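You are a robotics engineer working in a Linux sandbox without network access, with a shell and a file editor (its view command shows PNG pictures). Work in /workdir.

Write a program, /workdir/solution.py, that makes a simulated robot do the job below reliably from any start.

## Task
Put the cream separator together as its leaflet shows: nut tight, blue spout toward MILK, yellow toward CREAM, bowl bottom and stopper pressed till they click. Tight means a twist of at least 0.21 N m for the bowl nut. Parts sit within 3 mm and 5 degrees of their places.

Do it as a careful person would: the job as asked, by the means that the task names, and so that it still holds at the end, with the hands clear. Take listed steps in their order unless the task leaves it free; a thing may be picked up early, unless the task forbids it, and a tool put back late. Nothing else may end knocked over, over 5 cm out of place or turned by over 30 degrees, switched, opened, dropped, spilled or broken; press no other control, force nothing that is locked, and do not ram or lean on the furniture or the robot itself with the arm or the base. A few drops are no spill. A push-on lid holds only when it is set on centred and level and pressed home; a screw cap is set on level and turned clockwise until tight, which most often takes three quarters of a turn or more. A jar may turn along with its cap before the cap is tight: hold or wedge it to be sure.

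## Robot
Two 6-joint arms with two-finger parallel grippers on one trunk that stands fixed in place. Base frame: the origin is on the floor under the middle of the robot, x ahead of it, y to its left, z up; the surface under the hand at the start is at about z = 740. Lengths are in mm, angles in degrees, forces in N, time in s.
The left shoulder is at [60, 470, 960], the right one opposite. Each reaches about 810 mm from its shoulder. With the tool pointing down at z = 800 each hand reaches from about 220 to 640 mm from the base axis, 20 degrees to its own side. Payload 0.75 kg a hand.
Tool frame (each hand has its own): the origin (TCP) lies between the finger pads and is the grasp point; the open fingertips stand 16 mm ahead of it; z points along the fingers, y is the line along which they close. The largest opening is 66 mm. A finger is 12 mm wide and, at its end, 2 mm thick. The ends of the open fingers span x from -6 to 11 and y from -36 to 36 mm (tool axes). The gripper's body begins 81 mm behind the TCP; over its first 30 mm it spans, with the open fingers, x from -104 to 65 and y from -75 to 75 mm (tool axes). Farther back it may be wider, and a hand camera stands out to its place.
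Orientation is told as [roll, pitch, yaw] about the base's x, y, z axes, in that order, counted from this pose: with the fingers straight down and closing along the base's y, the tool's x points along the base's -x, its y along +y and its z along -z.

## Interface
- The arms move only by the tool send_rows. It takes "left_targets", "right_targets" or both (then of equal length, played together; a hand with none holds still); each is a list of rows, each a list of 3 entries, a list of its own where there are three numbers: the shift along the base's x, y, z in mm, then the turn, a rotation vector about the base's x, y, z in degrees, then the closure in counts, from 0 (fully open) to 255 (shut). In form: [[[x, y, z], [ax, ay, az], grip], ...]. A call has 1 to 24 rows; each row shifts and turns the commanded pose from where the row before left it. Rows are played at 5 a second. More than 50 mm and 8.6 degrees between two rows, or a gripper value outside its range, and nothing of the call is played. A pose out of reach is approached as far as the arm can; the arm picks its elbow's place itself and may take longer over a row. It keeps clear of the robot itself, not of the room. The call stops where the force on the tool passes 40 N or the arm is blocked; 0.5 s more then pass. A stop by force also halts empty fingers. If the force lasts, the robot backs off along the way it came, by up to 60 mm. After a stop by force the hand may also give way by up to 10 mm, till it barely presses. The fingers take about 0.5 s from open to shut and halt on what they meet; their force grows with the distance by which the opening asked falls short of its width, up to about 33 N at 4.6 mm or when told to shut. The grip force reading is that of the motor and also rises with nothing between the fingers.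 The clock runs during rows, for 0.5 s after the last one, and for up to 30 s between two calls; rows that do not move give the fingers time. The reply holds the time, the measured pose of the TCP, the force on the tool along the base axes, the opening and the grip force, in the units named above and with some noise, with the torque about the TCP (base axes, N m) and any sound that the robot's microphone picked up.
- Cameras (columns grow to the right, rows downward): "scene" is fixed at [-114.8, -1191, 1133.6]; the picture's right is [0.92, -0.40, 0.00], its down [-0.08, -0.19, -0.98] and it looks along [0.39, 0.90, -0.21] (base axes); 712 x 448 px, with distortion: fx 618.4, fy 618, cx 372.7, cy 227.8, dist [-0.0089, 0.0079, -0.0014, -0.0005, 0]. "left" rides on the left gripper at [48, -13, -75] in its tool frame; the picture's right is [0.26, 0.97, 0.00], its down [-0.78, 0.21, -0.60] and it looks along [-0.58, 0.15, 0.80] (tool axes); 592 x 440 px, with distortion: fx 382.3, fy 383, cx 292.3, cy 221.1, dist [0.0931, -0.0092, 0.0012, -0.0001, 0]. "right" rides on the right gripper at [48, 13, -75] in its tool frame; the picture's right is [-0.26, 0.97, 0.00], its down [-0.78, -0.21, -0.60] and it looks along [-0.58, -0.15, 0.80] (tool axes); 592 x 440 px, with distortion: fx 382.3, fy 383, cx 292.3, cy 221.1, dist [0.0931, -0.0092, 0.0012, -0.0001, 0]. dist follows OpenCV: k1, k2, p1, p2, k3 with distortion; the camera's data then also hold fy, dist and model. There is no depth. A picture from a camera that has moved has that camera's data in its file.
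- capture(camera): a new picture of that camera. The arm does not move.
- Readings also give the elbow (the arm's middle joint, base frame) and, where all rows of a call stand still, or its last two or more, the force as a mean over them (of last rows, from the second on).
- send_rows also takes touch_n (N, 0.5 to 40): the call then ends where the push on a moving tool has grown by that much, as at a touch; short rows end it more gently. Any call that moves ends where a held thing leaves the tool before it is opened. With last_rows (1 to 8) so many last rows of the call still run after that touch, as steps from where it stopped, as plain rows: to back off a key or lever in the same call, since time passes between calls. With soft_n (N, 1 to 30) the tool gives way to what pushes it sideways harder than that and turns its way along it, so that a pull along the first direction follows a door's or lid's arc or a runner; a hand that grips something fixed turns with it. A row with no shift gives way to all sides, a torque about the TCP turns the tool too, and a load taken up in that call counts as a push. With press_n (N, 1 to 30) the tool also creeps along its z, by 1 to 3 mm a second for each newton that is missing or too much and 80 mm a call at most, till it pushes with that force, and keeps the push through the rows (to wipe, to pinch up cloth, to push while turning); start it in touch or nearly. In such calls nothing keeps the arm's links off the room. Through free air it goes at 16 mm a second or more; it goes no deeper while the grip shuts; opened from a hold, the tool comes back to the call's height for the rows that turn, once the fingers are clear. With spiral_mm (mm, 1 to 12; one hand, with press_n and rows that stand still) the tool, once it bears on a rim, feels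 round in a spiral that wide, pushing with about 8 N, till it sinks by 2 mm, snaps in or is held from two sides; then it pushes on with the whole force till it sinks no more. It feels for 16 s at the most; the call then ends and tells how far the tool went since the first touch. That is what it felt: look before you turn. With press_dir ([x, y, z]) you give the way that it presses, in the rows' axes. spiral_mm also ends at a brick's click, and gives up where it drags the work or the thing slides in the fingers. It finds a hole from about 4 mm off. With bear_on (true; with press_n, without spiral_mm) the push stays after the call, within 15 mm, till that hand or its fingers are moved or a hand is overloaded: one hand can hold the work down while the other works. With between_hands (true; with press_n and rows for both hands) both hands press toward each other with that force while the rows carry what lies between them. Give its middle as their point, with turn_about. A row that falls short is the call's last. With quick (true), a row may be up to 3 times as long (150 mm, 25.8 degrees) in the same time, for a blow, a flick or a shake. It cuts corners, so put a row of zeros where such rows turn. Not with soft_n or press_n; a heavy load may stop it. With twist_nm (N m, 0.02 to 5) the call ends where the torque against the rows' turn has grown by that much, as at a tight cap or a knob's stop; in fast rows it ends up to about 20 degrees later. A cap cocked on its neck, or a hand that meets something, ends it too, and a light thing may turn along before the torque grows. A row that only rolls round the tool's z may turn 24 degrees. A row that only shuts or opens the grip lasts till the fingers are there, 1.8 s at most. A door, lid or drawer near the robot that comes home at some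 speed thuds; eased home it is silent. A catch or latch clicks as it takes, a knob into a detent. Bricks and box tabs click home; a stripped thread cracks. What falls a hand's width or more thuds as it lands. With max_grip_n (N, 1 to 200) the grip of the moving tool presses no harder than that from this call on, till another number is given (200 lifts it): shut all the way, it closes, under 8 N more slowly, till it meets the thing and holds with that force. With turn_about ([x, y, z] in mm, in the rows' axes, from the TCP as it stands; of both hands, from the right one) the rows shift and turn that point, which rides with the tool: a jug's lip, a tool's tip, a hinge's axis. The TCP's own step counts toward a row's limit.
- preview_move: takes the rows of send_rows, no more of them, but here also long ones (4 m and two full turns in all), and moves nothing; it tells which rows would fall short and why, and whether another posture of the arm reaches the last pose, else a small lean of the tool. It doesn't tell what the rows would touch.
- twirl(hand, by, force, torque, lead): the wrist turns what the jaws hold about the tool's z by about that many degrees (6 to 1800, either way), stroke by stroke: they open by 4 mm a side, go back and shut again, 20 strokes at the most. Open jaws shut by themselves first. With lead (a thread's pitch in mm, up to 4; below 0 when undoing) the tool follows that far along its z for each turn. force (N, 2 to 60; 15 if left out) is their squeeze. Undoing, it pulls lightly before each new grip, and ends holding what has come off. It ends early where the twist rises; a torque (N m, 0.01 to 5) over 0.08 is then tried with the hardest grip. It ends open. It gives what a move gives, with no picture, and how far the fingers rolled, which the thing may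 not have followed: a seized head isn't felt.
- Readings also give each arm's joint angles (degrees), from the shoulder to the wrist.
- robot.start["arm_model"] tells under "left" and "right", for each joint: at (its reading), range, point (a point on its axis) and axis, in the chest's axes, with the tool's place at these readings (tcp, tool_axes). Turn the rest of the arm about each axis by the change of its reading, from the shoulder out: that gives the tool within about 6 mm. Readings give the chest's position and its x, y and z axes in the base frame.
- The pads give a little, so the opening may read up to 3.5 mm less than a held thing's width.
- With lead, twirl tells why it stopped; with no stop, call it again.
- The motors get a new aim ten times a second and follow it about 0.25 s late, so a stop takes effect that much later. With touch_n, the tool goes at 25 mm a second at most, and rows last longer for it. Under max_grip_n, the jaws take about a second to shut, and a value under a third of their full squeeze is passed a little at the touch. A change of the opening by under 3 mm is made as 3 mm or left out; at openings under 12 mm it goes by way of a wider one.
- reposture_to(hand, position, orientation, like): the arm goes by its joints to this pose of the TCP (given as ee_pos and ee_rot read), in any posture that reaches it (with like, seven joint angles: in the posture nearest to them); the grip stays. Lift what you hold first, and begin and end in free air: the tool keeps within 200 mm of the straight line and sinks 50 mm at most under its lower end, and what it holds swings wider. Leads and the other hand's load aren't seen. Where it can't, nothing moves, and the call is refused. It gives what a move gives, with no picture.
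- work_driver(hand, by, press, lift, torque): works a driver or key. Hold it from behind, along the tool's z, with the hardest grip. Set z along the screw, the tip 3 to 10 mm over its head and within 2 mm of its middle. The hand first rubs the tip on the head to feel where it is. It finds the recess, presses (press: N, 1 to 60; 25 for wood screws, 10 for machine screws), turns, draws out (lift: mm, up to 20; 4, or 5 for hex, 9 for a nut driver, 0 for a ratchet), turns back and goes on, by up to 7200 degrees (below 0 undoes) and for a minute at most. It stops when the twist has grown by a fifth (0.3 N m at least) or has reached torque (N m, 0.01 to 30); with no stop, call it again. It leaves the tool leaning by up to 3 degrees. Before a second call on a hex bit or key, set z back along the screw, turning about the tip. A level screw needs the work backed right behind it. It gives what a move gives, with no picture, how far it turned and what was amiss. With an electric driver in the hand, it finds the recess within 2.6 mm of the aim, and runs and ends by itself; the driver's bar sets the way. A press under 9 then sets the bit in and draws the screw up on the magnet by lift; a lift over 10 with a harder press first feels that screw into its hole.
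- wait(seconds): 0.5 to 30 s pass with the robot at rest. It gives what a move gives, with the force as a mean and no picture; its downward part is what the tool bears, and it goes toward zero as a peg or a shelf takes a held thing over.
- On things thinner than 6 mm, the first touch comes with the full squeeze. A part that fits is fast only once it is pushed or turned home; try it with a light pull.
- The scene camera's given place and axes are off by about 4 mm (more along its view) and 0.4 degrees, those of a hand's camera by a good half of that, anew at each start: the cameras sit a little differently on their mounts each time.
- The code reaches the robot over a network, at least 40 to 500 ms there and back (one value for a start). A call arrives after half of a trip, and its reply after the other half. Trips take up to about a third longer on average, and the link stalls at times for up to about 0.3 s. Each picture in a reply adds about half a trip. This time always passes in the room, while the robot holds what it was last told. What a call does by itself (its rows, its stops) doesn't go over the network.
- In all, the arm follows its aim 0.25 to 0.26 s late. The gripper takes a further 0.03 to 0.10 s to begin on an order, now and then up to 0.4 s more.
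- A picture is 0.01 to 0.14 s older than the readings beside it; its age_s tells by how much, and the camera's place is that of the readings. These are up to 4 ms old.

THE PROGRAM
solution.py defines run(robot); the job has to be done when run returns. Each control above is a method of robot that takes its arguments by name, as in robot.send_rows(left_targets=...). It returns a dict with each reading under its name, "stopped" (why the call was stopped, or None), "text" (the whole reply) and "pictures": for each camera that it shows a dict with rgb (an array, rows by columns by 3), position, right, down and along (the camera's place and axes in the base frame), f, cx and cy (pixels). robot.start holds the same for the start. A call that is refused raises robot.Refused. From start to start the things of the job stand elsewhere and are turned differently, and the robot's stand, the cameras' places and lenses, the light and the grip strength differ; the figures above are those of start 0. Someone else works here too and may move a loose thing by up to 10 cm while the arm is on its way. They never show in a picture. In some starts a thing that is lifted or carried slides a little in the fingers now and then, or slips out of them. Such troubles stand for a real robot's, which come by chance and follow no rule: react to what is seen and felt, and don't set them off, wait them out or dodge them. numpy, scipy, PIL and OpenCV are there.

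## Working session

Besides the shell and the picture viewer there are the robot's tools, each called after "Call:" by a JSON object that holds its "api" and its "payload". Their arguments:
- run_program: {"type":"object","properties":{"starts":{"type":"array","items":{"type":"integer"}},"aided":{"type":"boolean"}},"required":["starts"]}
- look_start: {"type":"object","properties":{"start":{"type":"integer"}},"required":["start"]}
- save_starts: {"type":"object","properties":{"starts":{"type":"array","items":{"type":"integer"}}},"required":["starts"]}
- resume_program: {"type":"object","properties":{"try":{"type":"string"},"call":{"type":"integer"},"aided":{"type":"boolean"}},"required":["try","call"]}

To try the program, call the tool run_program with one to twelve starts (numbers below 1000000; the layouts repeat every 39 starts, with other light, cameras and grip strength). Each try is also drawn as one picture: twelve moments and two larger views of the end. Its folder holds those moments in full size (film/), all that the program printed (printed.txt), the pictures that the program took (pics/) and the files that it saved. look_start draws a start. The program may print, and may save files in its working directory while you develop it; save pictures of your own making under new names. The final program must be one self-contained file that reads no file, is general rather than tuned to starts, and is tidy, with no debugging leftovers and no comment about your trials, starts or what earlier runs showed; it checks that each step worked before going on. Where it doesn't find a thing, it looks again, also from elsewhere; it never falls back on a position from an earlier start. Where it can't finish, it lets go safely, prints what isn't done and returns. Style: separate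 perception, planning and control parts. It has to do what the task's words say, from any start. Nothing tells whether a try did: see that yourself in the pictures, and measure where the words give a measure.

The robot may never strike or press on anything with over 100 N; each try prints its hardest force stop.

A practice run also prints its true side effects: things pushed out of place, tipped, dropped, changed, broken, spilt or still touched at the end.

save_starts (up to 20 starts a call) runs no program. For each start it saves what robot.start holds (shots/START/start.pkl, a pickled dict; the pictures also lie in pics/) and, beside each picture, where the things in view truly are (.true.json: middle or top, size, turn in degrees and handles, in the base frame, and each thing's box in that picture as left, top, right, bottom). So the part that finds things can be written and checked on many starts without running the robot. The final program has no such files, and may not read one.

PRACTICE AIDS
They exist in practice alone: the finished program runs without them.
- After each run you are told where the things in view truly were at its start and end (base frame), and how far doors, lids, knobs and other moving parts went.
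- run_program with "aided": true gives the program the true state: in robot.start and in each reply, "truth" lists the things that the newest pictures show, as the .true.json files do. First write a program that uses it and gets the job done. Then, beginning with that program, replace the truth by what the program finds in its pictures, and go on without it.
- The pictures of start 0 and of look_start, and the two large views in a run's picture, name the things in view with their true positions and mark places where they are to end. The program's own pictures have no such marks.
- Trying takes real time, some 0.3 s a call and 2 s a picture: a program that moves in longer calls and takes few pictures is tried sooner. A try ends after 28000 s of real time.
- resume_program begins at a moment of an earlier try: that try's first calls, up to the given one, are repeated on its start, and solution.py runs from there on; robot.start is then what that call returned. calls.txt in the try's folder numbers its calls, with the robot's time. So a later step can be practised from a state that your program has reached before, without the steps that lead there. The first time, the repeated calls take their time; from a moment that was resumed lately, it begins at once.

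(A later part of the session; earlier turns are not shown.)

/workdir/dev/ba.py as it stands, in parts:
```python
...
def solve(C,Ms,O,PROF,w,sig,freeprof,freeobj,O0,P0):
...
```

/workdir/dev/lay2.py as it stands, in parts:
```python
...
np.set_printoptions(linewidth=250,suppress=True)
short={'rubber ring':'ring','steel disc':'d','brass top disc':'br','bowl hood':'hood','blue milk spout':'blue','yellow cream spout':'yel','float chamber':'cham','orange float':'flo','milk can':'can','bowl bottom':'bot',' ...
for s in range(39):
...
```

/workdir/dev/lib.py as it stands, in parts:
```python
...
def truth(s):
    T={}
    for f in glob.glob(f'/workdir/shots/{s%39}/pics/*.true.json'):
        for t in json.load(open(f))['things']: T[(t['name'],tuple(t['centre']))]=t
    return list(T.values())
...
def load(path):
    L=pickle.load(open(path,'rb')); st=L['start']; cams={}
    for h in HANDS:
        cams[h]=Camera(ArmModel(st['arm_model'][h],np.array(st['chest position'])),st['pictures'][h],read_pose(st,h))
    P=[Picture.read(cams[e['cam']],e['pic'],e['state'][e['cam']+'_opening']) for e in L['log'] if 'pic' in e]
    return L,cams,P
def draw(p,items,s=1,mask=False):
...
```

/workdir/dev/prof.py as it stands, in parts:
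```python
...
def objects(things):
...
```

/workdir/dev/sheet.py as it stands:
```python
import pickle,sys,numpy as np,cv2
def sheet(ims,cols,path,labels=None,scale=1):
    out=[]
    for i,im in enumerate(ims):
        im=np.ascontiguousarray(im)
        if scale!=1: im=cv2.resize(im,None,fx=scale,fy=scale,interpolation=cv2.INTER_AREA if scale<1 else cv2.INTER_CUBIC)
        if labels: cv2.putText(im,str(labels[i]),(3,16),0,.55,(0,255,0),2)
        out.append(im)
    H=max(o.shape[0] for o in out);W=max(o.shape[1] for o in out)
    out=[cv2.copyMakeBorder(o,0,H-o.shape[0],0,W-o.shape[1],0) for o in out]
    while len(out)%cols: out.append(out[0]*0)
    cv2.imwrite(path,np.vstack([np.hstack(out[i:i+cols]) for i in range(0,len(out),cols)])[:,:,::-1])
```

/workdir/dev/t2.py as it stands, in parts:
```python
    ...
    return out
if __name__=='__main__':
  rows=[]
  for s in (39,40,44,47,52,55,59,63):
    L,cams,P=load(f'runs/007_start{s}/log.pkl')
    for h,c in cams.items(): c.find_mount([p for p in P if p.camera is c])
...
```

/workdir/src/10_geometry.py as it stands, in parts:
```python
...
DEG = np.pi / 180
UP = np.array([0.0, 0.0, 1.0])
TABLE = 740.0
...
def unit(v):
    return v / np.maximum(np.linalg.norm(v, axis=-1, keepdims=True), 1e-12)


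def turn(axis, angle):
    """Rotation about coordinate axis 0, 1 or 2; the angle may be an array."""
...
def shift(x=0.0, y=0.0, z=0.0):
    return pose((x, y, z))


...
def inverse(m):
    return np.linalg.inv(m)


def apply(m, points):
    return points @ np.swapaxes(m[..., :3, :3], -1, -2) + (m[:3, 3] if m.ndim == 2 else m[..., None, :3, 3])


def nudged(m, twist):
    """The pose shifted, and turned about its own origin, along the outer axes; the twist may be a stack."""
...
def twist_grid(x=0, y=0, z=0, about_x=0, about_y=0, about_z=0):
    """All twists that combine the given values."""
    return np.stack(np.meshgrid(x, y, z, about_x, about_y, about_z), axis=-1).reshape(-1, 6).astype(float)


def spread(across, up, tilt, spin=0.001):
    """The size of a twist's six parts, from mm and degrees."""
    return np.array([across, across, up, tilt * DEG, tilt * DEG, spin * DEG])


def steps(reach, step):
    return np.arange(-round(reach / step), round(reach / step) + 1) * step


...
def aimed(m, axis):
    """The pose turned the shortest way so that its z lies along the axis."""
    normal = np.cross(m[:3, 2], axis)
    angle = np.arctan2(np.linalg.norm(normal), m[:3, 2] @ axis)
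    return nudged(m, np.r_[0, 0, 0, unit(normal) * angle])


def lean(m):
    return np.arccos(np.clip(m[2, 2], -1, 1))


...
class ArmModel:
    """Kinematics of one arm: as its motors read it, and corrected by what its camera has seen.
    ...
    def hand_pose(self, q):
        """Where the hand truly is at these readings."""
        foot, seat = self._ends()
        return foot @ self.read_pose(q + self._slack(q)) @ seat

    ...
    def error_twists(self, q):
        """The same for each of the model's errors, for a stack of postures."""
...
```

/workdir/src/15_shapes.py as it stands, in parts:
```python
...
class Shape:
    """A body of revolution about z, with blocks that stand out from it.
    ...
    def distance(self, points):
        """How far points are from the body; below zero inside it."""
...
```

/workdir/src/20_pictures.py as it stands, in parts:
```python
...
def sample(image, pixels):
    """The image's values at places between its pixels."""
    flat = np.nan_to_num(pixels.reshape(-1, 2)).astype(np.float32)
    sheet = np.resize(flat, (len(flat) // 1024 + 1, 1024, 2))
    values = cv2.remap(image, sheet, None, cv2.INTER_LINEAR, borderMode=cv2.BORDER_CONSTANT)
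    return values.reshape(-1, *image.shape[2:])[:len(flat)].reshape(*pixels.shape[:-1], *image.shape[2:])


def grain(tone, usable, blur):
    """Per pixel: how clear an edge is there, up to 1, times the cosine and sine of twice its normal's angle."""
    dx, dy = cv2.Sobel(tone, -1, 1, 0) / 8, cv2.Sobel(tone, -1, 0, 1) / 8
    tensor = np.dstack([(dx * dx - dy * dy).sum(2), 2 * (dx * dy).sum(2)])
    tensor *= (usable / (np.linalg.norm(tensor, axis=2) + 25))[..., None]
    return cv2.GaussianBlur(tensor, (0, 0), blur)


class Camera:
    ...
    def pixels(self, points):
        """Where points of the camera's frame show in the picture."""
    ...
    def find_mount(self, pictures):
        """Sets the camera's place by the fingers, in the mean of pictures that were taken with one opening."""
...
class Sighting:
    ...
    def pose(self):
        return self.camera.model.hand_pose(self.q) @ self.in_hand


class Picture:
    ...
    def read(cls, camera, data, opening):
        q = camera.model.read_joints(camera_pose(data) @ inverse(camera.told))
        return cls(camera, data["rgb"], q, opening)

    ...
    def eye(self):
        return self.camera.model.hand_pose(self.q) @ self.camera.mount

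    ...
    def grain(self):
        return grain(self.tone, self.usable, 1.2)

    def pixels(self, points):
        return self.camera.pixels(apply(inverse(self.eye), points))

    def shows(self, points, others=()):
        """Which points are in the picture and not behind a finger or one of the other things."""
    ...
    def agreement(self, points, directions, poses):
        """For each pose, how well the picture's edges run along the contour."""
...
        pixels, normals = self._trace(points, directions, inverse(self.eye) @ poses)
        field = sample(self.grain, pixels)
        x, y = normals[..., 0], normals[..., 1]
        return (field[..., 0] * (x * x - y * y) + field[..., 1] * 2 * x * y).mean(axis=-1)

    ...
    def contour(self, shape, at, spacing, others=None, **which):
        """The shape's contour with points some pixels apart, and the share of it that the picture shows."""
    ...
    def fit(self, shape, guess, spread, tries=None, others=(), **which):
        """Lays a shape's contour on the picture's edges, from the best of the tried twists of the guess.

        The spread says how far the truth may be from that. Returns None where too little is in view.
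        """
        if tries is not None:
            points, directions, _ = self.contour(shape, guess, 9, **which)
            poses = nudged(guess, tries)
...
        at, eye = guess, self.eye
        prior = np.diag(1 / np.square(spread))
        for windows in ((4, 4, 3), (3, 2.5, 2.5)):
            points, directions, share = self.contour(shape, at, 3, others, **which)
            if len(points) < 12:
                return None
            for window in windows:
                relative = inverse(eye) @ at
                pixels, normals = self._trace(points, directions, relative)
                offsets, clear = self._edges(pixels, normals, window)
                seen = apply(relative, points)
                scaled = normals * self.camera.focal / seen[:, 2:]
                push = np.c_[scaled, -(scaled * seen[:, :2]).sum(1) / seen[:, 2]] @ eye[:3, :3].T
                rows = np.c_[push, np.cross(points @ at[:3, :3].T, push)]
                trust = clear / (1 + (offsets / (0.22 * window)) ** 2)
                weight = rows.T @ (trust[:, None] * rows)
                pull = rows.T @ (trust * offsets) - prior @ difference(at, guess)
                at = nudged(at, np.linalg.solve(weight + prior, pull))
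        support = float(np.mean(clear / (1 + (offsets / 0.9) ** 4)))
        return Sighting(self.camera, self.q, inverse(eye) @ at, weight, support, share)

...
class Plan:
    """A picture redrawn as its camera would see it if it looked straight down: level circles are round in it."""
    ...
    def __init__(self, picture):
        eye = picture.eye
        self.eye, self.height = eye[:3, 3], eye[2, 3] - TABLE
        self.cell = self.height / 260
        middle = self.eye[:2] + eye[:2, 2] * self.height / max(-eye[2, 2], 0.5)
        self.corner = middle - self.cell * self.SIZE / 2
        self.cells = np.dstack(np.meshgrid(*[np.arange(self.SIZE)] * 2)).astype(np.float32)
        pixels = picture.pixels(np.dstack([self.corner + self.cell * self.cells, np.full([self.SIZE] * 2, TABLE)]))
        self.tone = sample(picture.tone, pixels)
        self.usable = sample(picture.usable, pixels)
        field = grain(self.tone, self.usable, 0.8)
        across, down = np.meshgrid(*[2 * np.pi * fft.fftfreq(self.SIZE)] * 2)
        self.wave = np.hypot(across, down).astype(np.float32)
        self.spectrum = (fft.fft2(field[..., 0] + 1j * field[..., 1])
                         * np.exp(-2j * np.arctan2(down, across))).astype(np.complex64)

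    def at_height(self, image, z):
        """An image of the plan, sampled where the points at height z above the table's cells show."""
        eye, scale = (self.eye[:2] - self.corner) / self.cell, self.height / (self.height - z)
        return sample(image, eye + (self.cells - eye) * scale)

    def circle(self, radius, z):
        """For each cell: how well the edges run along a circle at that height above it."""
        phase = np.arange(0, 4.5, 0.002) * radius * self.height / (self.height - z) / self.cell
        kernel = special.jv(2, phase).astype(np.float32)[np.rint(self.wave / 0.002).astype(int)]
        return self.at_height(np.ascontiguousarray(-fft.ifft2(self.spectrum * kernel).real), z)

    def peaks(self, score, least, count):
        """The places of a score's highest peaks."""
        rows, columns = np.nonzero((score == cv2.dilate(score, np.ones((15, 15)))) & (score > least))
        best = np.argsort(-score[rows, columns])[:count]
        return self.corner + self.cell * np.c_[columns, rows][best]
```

```bash
cd /workdir; cat > src/25_scene.py <<'E'


# ======================================================================================
# Perception: finding the parts, and the arms' errors with them
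# ======================================================================================

@dataclass(frozen=True)
class Kind:
    """How a thing is known: by its clearest circles, and by the colour along one more; each is (radius, height)."""
    count: int
    circles: tuple
    paint: tuple
    colour: object = lambda r, g, b: True


KINDS = {
    "base": Kind(1, ((48, 66), (50.1, 57.9), (55.9, 57.9), (11.9, 68.9)), (53, 58), lambda r, g, b: b < r),
    "bottom": Kind(1, ((35.8, 19), (37.7, 16), (43, 8), (43, 0)), (25, 19), lambda r, g, b: g > 0.7 * r),
    "ring": Kind(1, ((38.3, 9.3), (43.4, 9.3)), (41, 4.9), lambda r, g, b: g < 0.6 * r),
    "disc": Kind(4, ((32.9, 0), (13.5, 22), (10.4, 22)), (26, 6.3)),
    "hood": Kind(1, ((41.9, 33.9), (18, 65), (10.6, 65)), (31, 43.5), lambda r, g, b: g > 0.65 * r),
    "nut": Kind(1, ((15.8, 14), (6.1, 14)), (11, 14)),
    "blue": Kind(1, ((45.8, 65), (49.1, 65), (54.9, 58)), (52.5, 58), lambda r, g, b: b > 0.95 * r),
    "yellow": Kind(1, ((45.8, 53), (49.1, 53), (54.9, 46)), (52.5, 46), lambda r, g, b: b < 0.8 * g and g > 0.65 * r),
    "chamber": Kind(1, ((55, 12.9), (27.1, 39), (25.4, 39)), (42, 13), lambda r, g, b: b > 0.45 * r),
    "float": Kind(1, ((22, 9.7), (22, 0), (5.9, 24)), (15, 9.8), lambda r, g, b: g < 0.62 * r),
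    "can": Kind(1, ((64.9, 78), (62.4, 78)), (25, 16)),
    "holder": Kind(1, ((24, 22), (6.6, 22)), (15, 22), lambda r, g, b: g > 0.58 * r),
    "stopper": Kind(1, (), (10, 78), lambda r, g, b: r < 130),
}

KNOB = 78.0
LYING_STOPPER = Shape(edges=[[(x0 - KNOB, side * r0, 0), (x1 - KNOB, side * r1, 0)] for side in (-1, 1)
                             for r0, x0, r1, x1 in ((10, 88, 10, 68), (4, 66, 4, 20), (6, 13, 6, 4), (0, 88, 9, 88))])


def circle_points(radius, z, count=24):
    angles = np.linspace(0, 2 * np.pi, count, endpoint=False)
    return np.c_[radius * np.cos(angles), radius * np.sin(angles), np.full(count, z)]


def axis_difference(a, b):
    """The twist that nudges b's origin and axis onto a's."""
    return np.concatenate([a[..., :3, 3] - b[..., :3, 3], np.cross(b[..., :3, 2], a[..., :3, 2])], axis=-1)


class Thing:
    """A thing at one place, with what is known of that place beforehand and the sightings of it there."""

    def __init__(self, kind, at, doubt):
        self.kind, self.shape = kind, SHAPES[kind]
        self.pose, self.anchor, self.doubt = at, at, doubt
        self.sightings, self.colours = [], []

    @classmethod
    def on_table(cls, kind, at):
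        if kind == "stopper":
            level = aimed(at, unit(at[:3, 2] * [1, 1, 0]))
            return cls(kind, pose(np.r_[at[:2, 3], TABLE + 10], level), spread(50, 3, 5, 20))
        upright = pose(np.r_[at[:2, 3], TABLE + (4.5 if kind == "ring" else 0)], aimed(at, UP))
        return cls(kind, upright, spread(50, 5, 1) if kind == "ring" else spread(50, 0.1, 0.05))

    @property
    def place(self):
        return self.pose[:3, 3]

    @property
    def evidence(self):
        return sum((seen.support - 0.4) * seen.share for seen in self.sightings)


def stopper_guesses(picture, plan):
    """Poses of a lying stopper whose knob would be one of the dark spots."""
    light = plan.at_height(np.where(plan.usable > 0.9, plan.tone[..., 0], 255).astype(np.float32), 10)
    darkness = 230 - cv2.GaussianBlur(np.where(light > 0, light, 255).astype(np.float32), (0, 0), 5 / plan.cell)
    spot = cv2.morphologyEx(darkness, cv2.MORPH_TOPHAT, np.ones([int(30 / plan.cell)] * 2))
    points, directions = LYING_STOPPER.contour(np.zeros(3), 4)
    tries = twist_grid(steps(6, 2), steps(6, 2), about_z=np.arange(0, 360, 3) * DEG)
    for place in plan.peaks(np.minimum(darkness - 50, spot), 15, 5):
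        poses = nudged(pose(np.r_[place, TABLE + 11]), tries)
        scores = picture.agreement(points, directions, poses)
        if scores.max() > 0.3:
            yield poses[scores.argmax()] @ turn(1, np.pi / 2) @ shift(z=-KNOB)


def detect(picture, kinds, rough, known=()):
    """The things of these kinds that stand on the table in the picture, as (kind, sighting, colour).

    With rough, the camera's pose is still some millimetres and degrees off.
    """
    plan, found = Plan(picture), []
    for kind in kinds:
        looks, shape = KINDS[kind], SHAPES[kind]
        if kind == "stopper":
            guesses, doubt, tries = stopper_guesses(picture, plan), spread(5, 8 if rough else 3, 5, 5), None
        else:
            score = np.mean([plan.circle(*circle) for circle in looks.circles], axis=0)
            guesses = [Thing.on_table(kind, pose(np.r_[place, 0])).pose
                       for place in plan.peaks(score, 0.17, looks.count + 2)]
            doubt = spread(5, 8, 3) if rough else spread(5, 5 if kind == "ring" else 1.5, 0.7)
        for guess in guesses:
            if kind != "stopper":
                ray = (guess[:3, 3] - plan.eye) / -plan.height
                tries = twist_grid(*[steps(1.5, 1.5)] * 2, steps(12 if rough else 4.5 * (kind == "ring"), 1.5))
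                tries[:, :2] += tries[:, 2:3] * ray[:2]
            seen = picture.fit(shape, guess, doubt, tries, known, edges=False)
            if seen is not None and seen.support > 0.55:
                colour = picture.colour(apply(seen.pose, circle_points(*looks.paint)))
                if colour is not None and looks.colour(*colour):
                    found.append((kind, seen, colour))
    accepted, standing = [], list(known)
    for kind, seen, colour in sorted(found, key=lambda f: -f[1].support - 0.002 * SHAPES[f[0]].radius):
        points, _, share = picture.contour(SHAPES[kind], seen.pose, 6, standing, edges=False)
        points = apply(seen.pose, points)
        if share > 0.4 and all(np.percentile(other.shape.distance(apply(inverse(other.pose), points)), 10) > 0
                               for other in standing):
            accepted.append((kind, seen, colour))
            standing.append(Thing(kind, seen.pose, None))
    return accepted


def best_turn(shape, at, pictures, turns):
    """The pose turned about its axis so that the edges of its blocks fit best, and how well they then do."""
    points, directions = shape.contour(np.array([0, 0, 1e5]), 3, rims=False)
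    poses = at @ turn(2, turns)
    scores = np.array([picture.agreement(points, directions, poses) for picture in pictures])
    best = (np.maximum(scores, 0) ** 2).sum(axis=0).argmax()
    return poses[best], scores[:, best].max()


class Scene:
    """What stands where. Every sighting also serves to work out the arms' errors."""

    FLOOR = np.diag(spread(0.2, 0.3, 0.25, 0.25) ** 2)

    def __init__(self, cameras):
        self.cameras = cameras
        self.things = []
        self.former = []

    def all_of(self, kind):
        return [thing for thing in self.things if thing.kind == kind]

    def remove(self, thing):
        if thing in self.things:
            self.things.remove(thing)
            self.former.append(thing)

    def take_in(self, picture, kinds, rough):
        for kind, seen, colour in detect(picture, kinds, rough):
            near = [thing for thing in self.all_of(kind)
                    if np.linalg.norm((thing.place - seen.pose[:3, 3])[:2]) < (45 if rough else 10)]
            if not near:
                near.append(Thing.on_table(kind, seen.pose))
                self.things += near
            near[0].sightings.append(seen)
            near[0].colours.append(colour)

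    def keep_best(self):
        self.things = [thing for kind, looks in KINDS.items()
                       for thing in sorted(self.all_of(kind), key=lambda t: -t.evidence)[:looks.count]]

    def survey(self, pictures):
        """Finds all things anew: first roughly, then with the arms' errors known from that."""
        for rough in (True, False):
            self.things = []
            for picture in pictures:
                self.take_in(picture, KINDS, rough)
            self.keep_best()
            self.adjust(12)

    def adjust(self, rounds=4):
        """Fits the arms' errors and the things' poses to all sightings."""
        things = [thing for thing in self.things + self.former if thing.sightings]
        size = len(ArmModel.SPREAD)
        first = size * len(self.cameras)
        prior = 1 / np.concatenate([ArmModel.SPREAD] * len(self.cameras) + [t.doubt for t in things]) ** 2
        for done in range(rounds):
            normal = np.diag(prior)
            pull = -prior * np.concatenate([camera.model.errors for camera in self.cameras]
                                           + [axis_difference(t.pose, t.anchor) for t in things])
            for n, camera in enumerate(self.cameras):
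                pairs = [(k, seen) for k, thing in enumerate(things) for seen in thing.sightings
                         if seen.camera is camera]
                if not pairs:
                    continue
                q = np.array([seen.q for _, seen in pairs])
                poses = camera.model.hand_pose(q) @ np.array([seen.in_hand for _, seen in pairs])
                twists = camera.model.error_twists(q)
                twists[..., :3] += np.cross(twists[..., 3:], poses[:, None, :3, 3])
                for (k, seen), at, twist in zip(pairs, poses, twists):
                    miss = axis_difference(at, things[k].pose)
                    weight = seen.weight @ np.linalg.inv(3 * np.eye(6) + self.FLOOR @ seen.weight)
                    weight = weight / (1 + miss @ weight @ miss / (12 * 3.0 ** max(rounds - 5 - done, 0)))
                    rows = np.c_[twist.T, -np.eye(6)]
                    columns = np.r_[n * size:(n + 1) * size, first + 6 * k:first + 6 * k + 6]
                    normal[np.ix_(columns, columns)] += rows.T @ weight @ rows
                    pull[columns] -= rows.T @ weight @ miss
            step = np.linalg.solve(normal, pull)
            for camera, change in zip(self.cameras, step[:first].reshape(-1, size)):
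                camera.model.errors += change
            for thing, change in zip(things, step[first:].reshape(-1, 6)):
                axis = thing.pose[:3, 2]
                thing.pose = nudged(thing.pose, np.r_[change[:3], change[3:] - (change[3:] @ axis) * axis])
E
python - <<'E'
p='/workdir/src/20_pictures.py'; s=open(p).read()
s=s.replace('''        """For each pose, how well the picture's edges run along the contour."""
''','''        """For each pose, how well the picture's edges run along the contour."""
        if len(poses) > 500:
            return np.concatenate([self.agreement(points, directions, half) for half in np.array_split(poses, 2)])
''')
s=s.replace('''            guess = poses[np.concatenate([self.agreement(points, directions, part)
                                          for part in np.array_split(poses, len(poses) // 500 + 1)]).argmax()]
''','''            guess = poses[self.agreement(points, directions, poses).argmax()]
''')
open(p,'w').write(s)
E
cat > dev/t5.py <<'E'
from lib import *
def report(scene,s,verbose=False):
    T=objects(truth(s)); out=[]
    for t in truth(s):
        if t['name']=='can stopper': T.append(['stopper',np.array(t['centre'])]); tilt=t['tilt']
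    E=[]
    for n,c in T:
        c2=[t.place if n!='stopper' else apply(t.pose,np.array([0,0,44.])) for t in scene.all_of(n)]
        e=min([x-c for x in c2],key=np.linalg.norm) if c2 else np.full(3,99.)
        if np.linalg.norm(e)>25: out.append(f'MISSING {n} {c}')
        else: E.append((n,c,e))
    A=np.array([[[1,0,-c[1]],[0,1,c[0]]] for n,c,e in E]).reshape(-1,3); b=np.array([e[:2] for n,c,e in E]).ravel()
    x=np.linalg.lstsq(A,b,rcond=None)[0]; r=(b-A@x).reshape(-1,2)
    print(s,'gauge',x[:2],round(x[2]/DEG,2),'rms',r.std().round(2),'max',np.abs(r).max().round(1),E[np.abs(r).max(1).argmax()][0],out,'base',[t.place[:2].round() for t in scene.all_of('base')],'ring',[t.place[2].round(1) for t in scene.all_of('ring')],'stop',[(round(lean(t.pose)/DEG,1),tilt) for t in scene.all_of('stopper')])
    print('   ',' '.join(f'{t.kind}{len(t.sightings)}:{max(x.support for x in t.sightings):.2f}' for t in scene.things if t.sightings))
if __name__=='__main__':
  for s in [int(a) for a in sys.argv[1:]] or (39,40,44,47,52,55,59,63):
    L,cams,P=load(f'runs/007_start{s}/log.pkl'); t0=time.time()
    for h,c in cams.items(): c.find_mount([p for p in P if p.camera is c])
    sc=Scene(list(cams.values())); sc.survey(P); report(sc,s); print('    time',round(time.time()-t0,1))
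    pickle.dump((sc,P),open(f'/tmp/sc{s}.pkl','wb'))
E
export OMP_NUM_THREADS=1; python dev/t5.py
```

```text
39 gauge [4.09 0.42] 0.06 rms 0.4 max 0.8 disc ['MISSING disc [456. 379. 740.]', 'MISSING hood [540.   8. 740.]', 'MISSING stopper [448. -88. 750.]'] base [array([424.,   1.])] ring [np.float64(749.0)] stop []
    base2:0.64 bottom4:0.71 ring2:0.81 disc4:0.84 disc3:0.83 disc2:0.84 nut2:0.82 blue2:0.80 yellow5:0.82 chamber2:0.82 float1:0.64 can3:0.88 holder2:0.75
    time 18.5
40 gauge [5.64 0.73] 0.04 rms 0.26 max 0.5 can ['MISSING stopper [564. -46. 751.]'] base [array([426., -49.])] ring [np.float64(749.1)] stop []
    base3:0.68 bottom3:0.79 ring2:0.84 disc5:0.81 disc4:0.79 disc3:0.88 disc1:0.83 hood2:0.72 nut4:0.86 blue1:0.76 yellow5:0.79 chamber2:0.84 float3:0.65 can1:0.82 holder2:0.76
    time 18.2
44 gauge [4.55 0.12] -0.29 rms 0.32 max 0.6 chamber ['MISSING disc [548. -48. 740.]', 'MISSING stopper [378.  18. 750.]'] base [array([424., -52.])] ring [np.float64(749.0)] stop []
    base3:0.69 bottom1:0.77 ring2:0.83 disc4:0.92 disc3:0.80 disc1:0.84 hood2:0.71 nut3:0.74 blue1:0.73 yellow5:0.82 chamber3:0.70 float2:0.65 can1:0.76 holder2:0.73
    time 18.2
47 gauge [5.73 0.67] 0.07 rms 0.23 max 0.5 can ['MISSING stopper [613.  16. 750.]'] base [array([476., -49.])] ring [np.float64(748.9)] stop []
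    base1:0.60 bottom3:0.75 ring2:0.81 disc5:0.77 disc4:0.88 disc1:0.83 disc1:0.71 hood1:0.72 nut1:0.82 blue2:0.71 yellow3:0.74 chamber2:0.76 float2:0.62 can1:0.70 holder3:0.74
    time 17.8
52 gauge [-2.17  1.  ] 0.54 rms 0.35 max 0.8 can ['MISSING float [517.  60. 740.]', 'MISSING stopper [593. -51. 750.]'] base [array([418.,   5.])] ring [np.float64(749.3)] stop []
    base2:0.68 bottom3:0.80 ring2:0.84 disc4:0.84 disc3:0.90 disc2:0.80 disc2:0.76 hood3:0.71 nut1:0.72 blue3:0.71 yellow3:0.72 chamber2:0.73 can3:0.76 holder2:0.74
    time 18.2
55 gauge [-1.01  1.36] -0.06 rms 0.27 max 0.6 chamber ['MISSING hood [582. -63. 740.]', 'MISSING stopper [ 338. -184.  750.]'] base [array([ 469., -249.])] ring [np.float64(749.0)] stop []
    base3:0.77 bottom2:0.76 ring3:0.85 disc4:0.89 disc3:0.85 disc2:0.87 disc1:0.73 nut3:0.72 blue2:0.77 yellow2:0.78 chamber1:0.84 float2:0.69 can1:0.78 holder1:0.79
    time 19.3
59 gauge [-3.37 -0.39] -0.38 rms 0.34 max 0.9 hood ['MISSING stopper [ 484. -390.  751.]'] base [array([ 414., -303.])] ring [np.float64(749.0)] stop []
    base2:0.67 bottom2:0.71 ring2:0.80 disc4:0.88 disc3:0.85 disc3:0.77 disc1:0.73 hood1:0.62 nut2:0.81 blue2:0.73 yellow2:0.74 chamber1:0.76 float3:0.73 can1:0.70 holder2:0.78
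    time 19.0
63 gauge [-2.49 -0.46] -0.71 rms 0.39 max 0.8 can ['MISSING disc [589.  -9. 740.]', 'MISSING stopper [362. -81. 750.]'] base [array([467., -56.])] ring [np.float64(749.2)] stop []
    base2:0.60 bottom3:0.77 ring2:0.80 disc4:0.74 disc2:0.71 disc1:0.78 hood3:0.77 nut3:0.79 blue1:0.72 yellow4:0.76 chamber2:0.76 float1:0.62 can1:0.74 holder2:0.79
    time 19.8
```

```bash
cd /workdir; cat > dev/t6.py <<'E'
from lib import *
ims=[]
for s in (39,40,44,47,52,55,59,63):
    sc,P=pickle.load(open(f'/tmp/sc{s}.pkl','rb'))
    c=[np.array(t['centre']) for t in truth(s) if t['name']=='can stopper'][0]
    for i,p in enumerate(P):
        if p.shows(c[None]).all():
            plan=Plan(p); G=list(stopper_guesses(p,plan)); F=[p.fit(SHAPES['stopper'],g,spread(5,3,5,5)) for g in G]
            print(s,i,[(round(np.linalg.norm(apply(g,np.array([0,0,44.]))-c)),f and round(f.support,2),f and p.colour(apply(f.pose,circle_points(10,78)))) for g,f in zip(G,F)])
            u,v=p.pixels(c); im=draw(p,[(SHAPES['stopper'],f.pose) for f in F if f],3)[::-1,::-1]
            ims.append(cv2.getRectSubPix(np.ascontiguousarray(im),(360,360),(u*3,v*3)))
sheet(ims[:16],4,'pics/a.png')
E
export OMP_NUM_THREADS=1; python dev/t6.py
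```

```text
39 1 [(71, 0.12, array([56.92, 38.71,  6.  ], dtype=float32)), (222, 0.15, array([100.62,  79.25,  51.58], dtype=float32))]
39 2 [(277, 0.16, array([36.67, 29.52, 20.05], dtype=float32)), (144, 0.16, array([55.79, 45.92, 36.9 ], dtype=float32)), (72, 0.16, array([43.64, 23.59, 12.98], dtype=float32)), (104, 0.13, array([69.6 , 49.47, 17.09], dtype=float32))]
39 4 [(22, 0.11, array([68.32, 49.43, 22.27], dtype=float32))]
39 9 [(59, 0.21, array([42.14, 26.1 ,  8.8 ], dtype=float32))]
44 2 [(268, 0.13, array([49.74, 39.6 , 28.18], dtype=float32)), (216, 0.14, array([79.94, 55.2 , 19.48], dtype=float32)), (230, 0.15, array([54.75, 35.84, 10.12], dtype=float32)), (294, 0.19, array([42.8 , 29.91, 13.63], dtype=float32))]
44 3 [(244, 0.18, array([53.57, 34.83,  7.1 ], dtype=float32)), (116, 0.23, array([31.54, 18.89,  4.27], dtype=float32))]
44 8 [(199, 0.12, array([103.14,  75.22,  45.5 ], dtype=float32)), (8, 0.43, array([56.74, 35.93, 23.89], dtype=float32))]
44 9 [(7, 0.35, array([59.13, 42.06, 27.28], dtype=float32)), (75, 0.16, array([50.04, 16.17,  6.43], dtype=float32))]
55 2 [(9, 0.25, array([61.05, 46.64, 31.34], dtype=float32)), (255, 0.2, array([123.04, 104.88,  76.86], dtype=float32)), (101, 0.13, array([41.11, 14.96,  5.84], dtype=float32))]
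55 9 [(1, 0.52, array([35.92, 28.23, 18.59], dtype=float32))]
59 1 [(174, 0.1, array([31.23, 21.22, 11.87], dtype=float32)), (149, 0.16, array([51.36, 26.18, 12.55], dtype=float32))]
59 4 [(116, 0.17, array([116.48,  80.47,  54.37], dtype=float32)), (2, 0.24, array([60.25, 38.56, 15.99], dtype=float32)), (7, 0.27, array([98.87, 59.02, 22.58], dtype=float32))]
59 5 [(80, 0.16, array([46.7 , 15.12,  4.2 ], dtype=float32)), (8, 0.55, array([56.84, 43.56, 21.12], dtype=float32))]
63 2 [(18, 0.32, array([60.25, 41.91, 22.46], dtype=float32)), (186, 0.15, array([68.71, 42.22,  5.38], dtype=float32)), (200, 0.13, array([59.28, 36.63,  5.77], dtype=float32)), (167, 0.1, array([65.93, 40.65, 16.23], dtype=float32))]
63 3 [(7, 0.4, array([43.39, 33.19, 20.58], dtype=float32)), (64, 0.22, array([33.62, 11.79,  3.49], dtype=float32))]
63 9 [(9, 0.45, array([33.47, 26.03, 15.9 ], dtype=float32)), (65, 0.19, array([47.57, 25.29,  8.13], dtype=float32)), (195, 0.13, array([65.41, 59.85, 49.86], dtype=float32))]
```

View /workdir/pics/a.png

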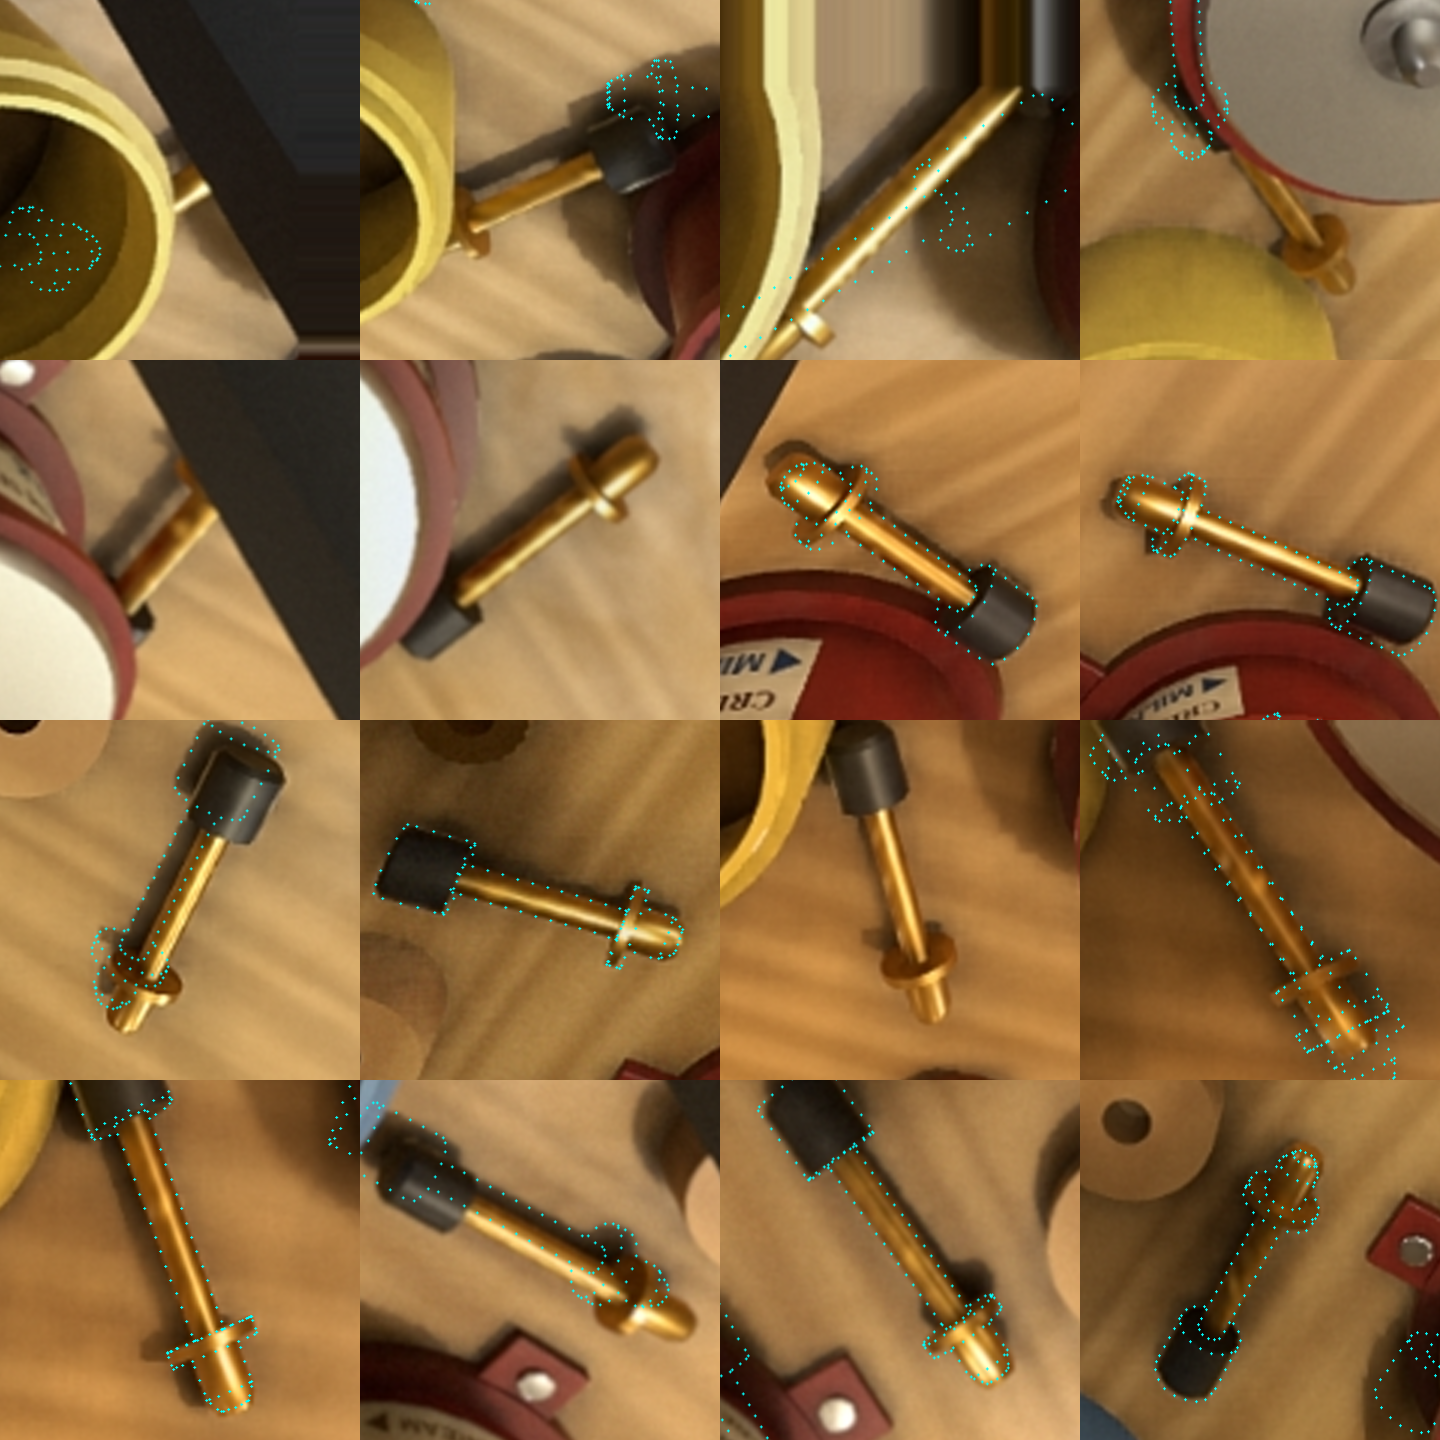

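```bash
cd /workdir; cat > dev/t7.py <<'E'
from lib import *
def prof(v):
    rk,zk,ck,rr,f0,f1,rf,rt,zt,re=v
    return Shape([(0,88),(rk-ck,88),(rk,88-ck),(rk,zk),(rr,zk),(rr,f1),(rf,f1),(rf,f0),(rt,f0),(rt,zt),(re,0),(0,0)],soft=[(rt,zt),(rk,88-ck)])
V=[]
for s,i in ((44,8),(44,9),(55,9),(59,5),(63,3),(63,9),(55,2),(44,3),(59,1),(63,2)):
    sc,P=pickle.load(open(f'/tmp/sc{s}.pkl','rb')); p=P[i]
    t=[t for t in truth(s) if t['name']=='can stopper'][0]; c=np.array(t['centre'])
    T=objects(truth(s)); g=np.mean([min([x.place-o for x in sc.all_of(n)]+[np.full(3,99.)],key=np.linalg.norm) for n,o in T if n in('bottom','holder','nut')],0)
    best=None
    for a in np.arange(0,360,6)*DEG:
        at=pose(c+g*[1,1,0])@turn(2,a)@turn(1,t['tilt']*DEG)@shift(z=-44)
        X,D,_=p.contour(SHAPES['stopper'],at,6); ps=nudged(at,twist_grid(steps(3,1),steps(3,1),about_z=steps(3*DEG,1.5*DEG))); S=p.agreement(X,D,ps)
        k=p.colour(apply(at,circle_points(10,78)))
        if k is not None and k[0]<90 and (best is None or S.max()>best[0]): best=(S.max(),ps[S.argmax()])
    V.append([p,best[1],sc.things])
v=np.array([9.5,70,1.,4,14,17.5,11,6,5,3.])
def total(v,upd=False):
    sh=prof(v); out=[]
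    for w in V:
        f=w[0].fit(sh,w[1],spread(3,1,1,3)); out.append(f.support)
        if upd: w[1]=f.pose
    return np.array(out)
cur=total(v,True).sum()
for st in (1,.5,.5,.25):
    for j in range(len(v)):
        for d in (st,-st):
            while True:
                w=v.copy(); w[j]+=d
                if w[2]<0: break
                n=total(w).sum()
                if n>cur+.003: v,cur=w,n
                else: break
    cur=total(v,True).sum(); print(v,total(v))
ims=[]
for p,at,_ in V:
    u,w=p.pixels(apply(at,np.array([0,0,44.]))); im=draw(p,[(prof(v),at)],3)[::-1,::-1]
    ims.append(cv2.getRectSubPix(np.ascontiguousarray(im),(360,360),(u*3,w*3)))
sheet(ims[:8],4,'pics/a.png')
E
export OMP_NUM_THREADS=1; python dev/t7.py
```

```text
Traceback (most recent call last):
  File "/workdir/dev/t7.py", line 16, in <module>
    V.append([p,best[1],sc.things])
                ~~~~^^^
TypeError: 'NoneType' object is not subscriptable
```

View /workdir/pics/a.png

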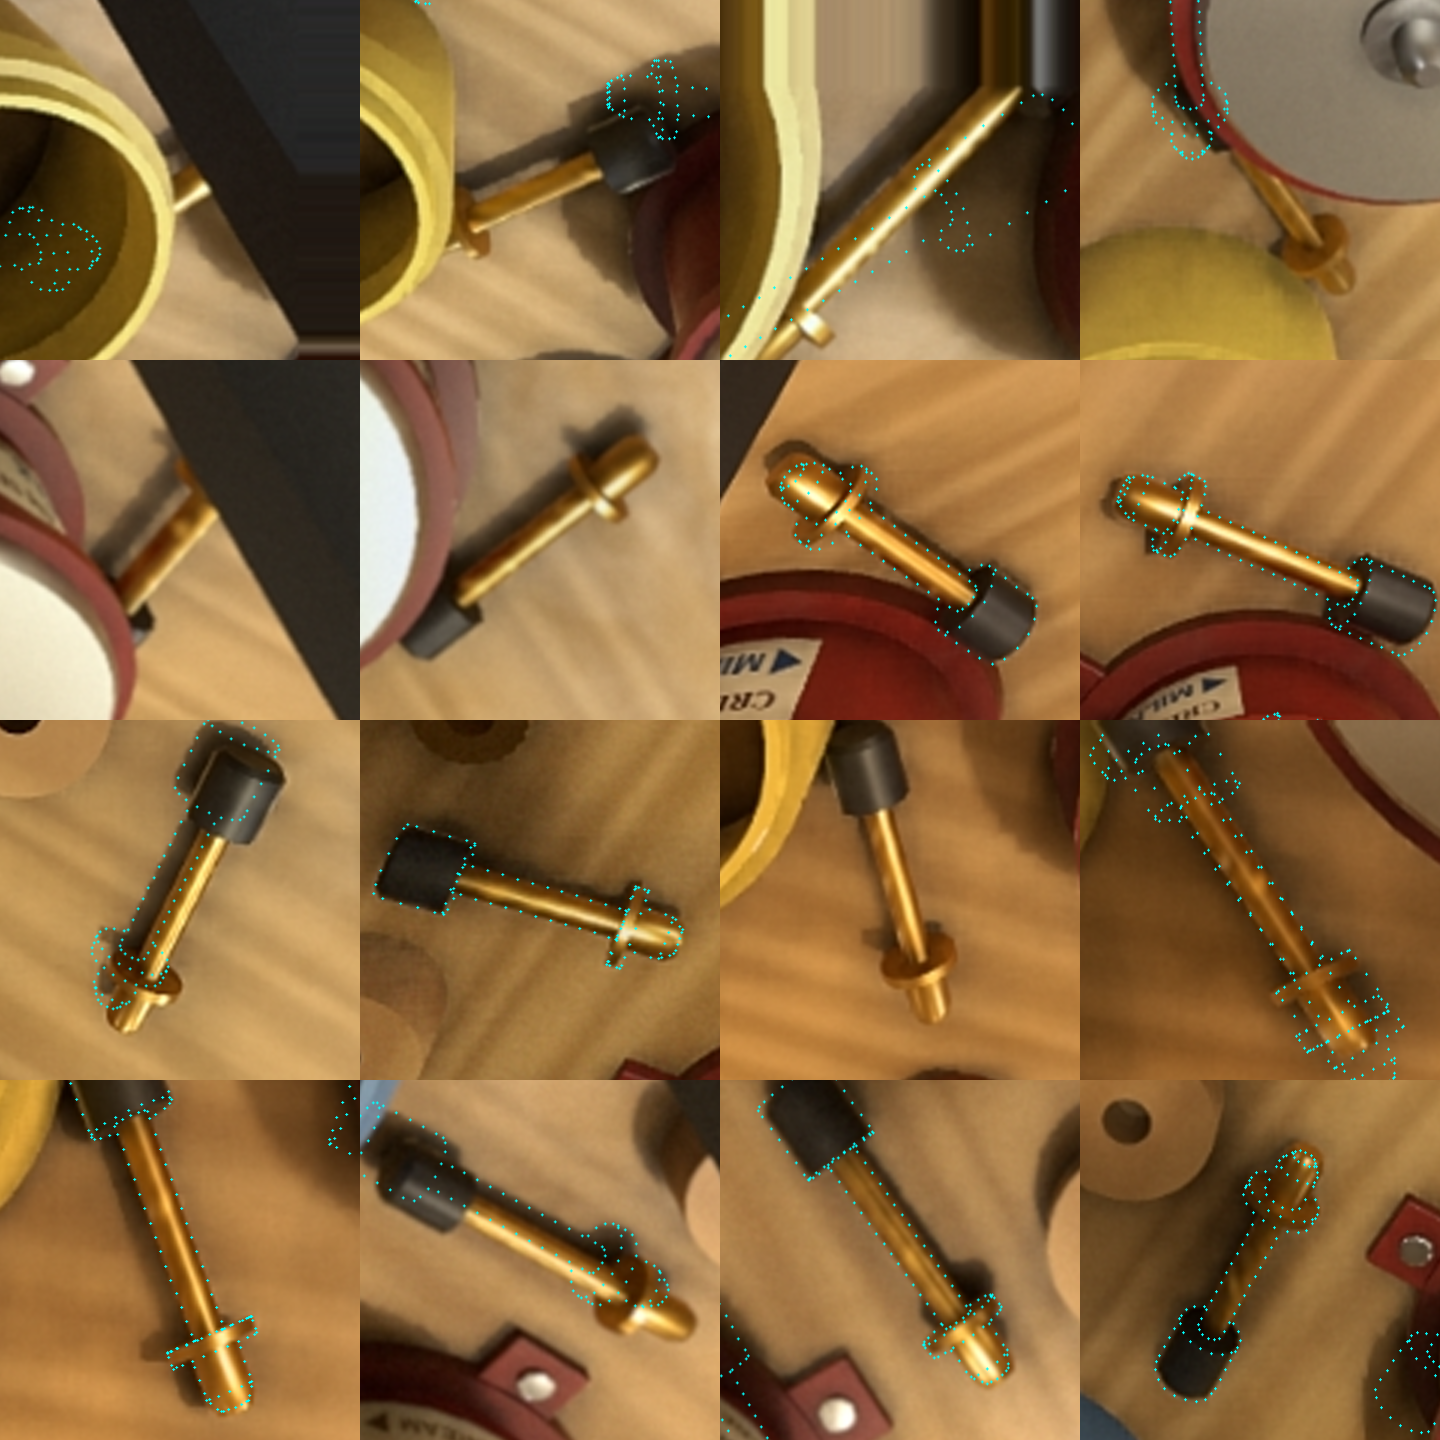

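```bash
cd /workdir; python - <<'E'
p='/workdir/src/25_scene.py'; s=open(p).read()
a=s.index('def stopper_guesses'); b=s.index('def detect(')
s=s[:a]+'''def stopper_guesses(picture, plan):
    """Poses of a lying stopper whose knob would be one of the dark, colourless spots."""
    red, _, blue = cv2.split(cv2.GaussianBlur(picture.rgb, (0, 0), 1.5))
    dull = np.clip((190 - red - 2 * np.abs(red - blue)) / 70, 0, 1) * np.clip(6 * blue / (red + 1) - 1.6, 0, 1)
    dull = plan.at_height(sample(dull * picture.usable, plan.pixels), 12)
    spot, around = (cv2.GaussianBlur(dull, (0, 0), size / plan.cell) for size in (4, 14))
    points, directions = LYING_STOPPER.contour(np.zeros(3), 4)
    tries = twist_grid(steps(6, 1.5), steps(6, 1.5), about_z=np.arange(0, 360, 2.5) * DEG)
    for place in plan.peaks(spot - around, 0.15, 4):
        poses = nudged(pose(np.r_[place, TABLE + 12]), tries)
        scores = picture.agreement(points, directions, poses)
        scores += 0.6 * sample(spot, (poses[:, :2, 3] - plan.corner) / plan.cell)
        for height, tilt in STOPPER_RESTS if scores.max() > 0.45 else ():
            knob = poses[scores.argmax()]
            knob = nudged(knob, np.r_[(knob[:3, 3] - plan.eye) * (12 - height) / plan.height, 0, 0, 0])
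            yield knob @ turn(1, tilt * DEG) @ shift(z=-KNOB)


'''+s[b:]
s=s.replace("KNOB = 78.0\n","KNOB = 79.0\nSTOPPER_RESTS = ((9.5, 91.3), (17.0, 84.5))\n")
s=s.replace("((10, 88, 10, 68), (4, 66, 4, 20), (6, 13, 6, 4), (0, 88, 9, 88))","((9.5, 88, 9.5, 70), (4, 68, 4, 20), (6, 13, 6, 4), (0, 88, 9, 88))")
open(p,'w').write(s)
p='/workdir/src/20_pictures.py'; s=open(p).read()
s=s.replace('''        pixels = picture.pixels(np.dstack([self.corner + self.cell * self.cells, np.full([self.SIZE] * 2, TABLE)]))
        self.tone = sample(picture.tone, pixels)
        self.usable = sample(picture.usable, pixels)
        field = grain(self.tone, self.usable, 0.8)
''','''        self.pixels = picture.pixels(np.dstack([self.corner + self.cell * self.cells, np.full([self.SIZE] * 2, TABLE)]))
        field = grain(sample(picture.tone, self.pixels), sample(picture.usable, self.pixels), 0.8)
''')
open(p,'w').write(s)
p='/workdir/dev/t7.py'; s=open(p).read()
a=s.index("    T=objects"); b=s.index("v=np.array([9.5")
s=s[:a]+'''    G=[g for g in stopper_guesses(p,Plan(p)) if np.linalg.norm(apply(g,np.array([0,0,44.]))-c)<16 and abs(lean(g)/DEG-t['tilt'])<3]
    print(s,i,len(G),t['tilt'])
    if G: V.append([p,G[0],sc.things])
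'''+s[b:]
open(p,'w').write(s)
E
export OMP_NUM_THREADS=1; python dev/t7.py
```

```text
44 8 1 91
44 9 1 91
55 9 1 91
59 5 1 91
63 3 1 91
63 9 1 91
55 2 1 91
44 3 1 91
59 1 1 91
63 2 1 91
[ 8.5 68.   1.   4.  15.  18.5 11.   6.   2.   5. ] [0.57 0.52 0.59 0.63 0.5  0.49 0.33 0.28 0.55 0.46]
[ 9.  68.   1.   4.  15.5 18.5 10.5  6.   3.   4.5] [0.63 0.6  0.66 0.65 0.57 0.56 0.4  0.29 0.61 0.52]
[ 9.  68.   1.5  4.  15.5 18.5 10.5  6.   3.   4.5] [0.62 0.59 0.65 0.64 0.57 0.55 0.4  0.3  0.62 0.53]
[ 9.25 68.    1.5   4.   15.5  19.   10.5   6.    3.    4.5 ] [0.64 0.61 0.65 0.65 0.57 0.56 0.42 0.3  0.62 0.54]
```

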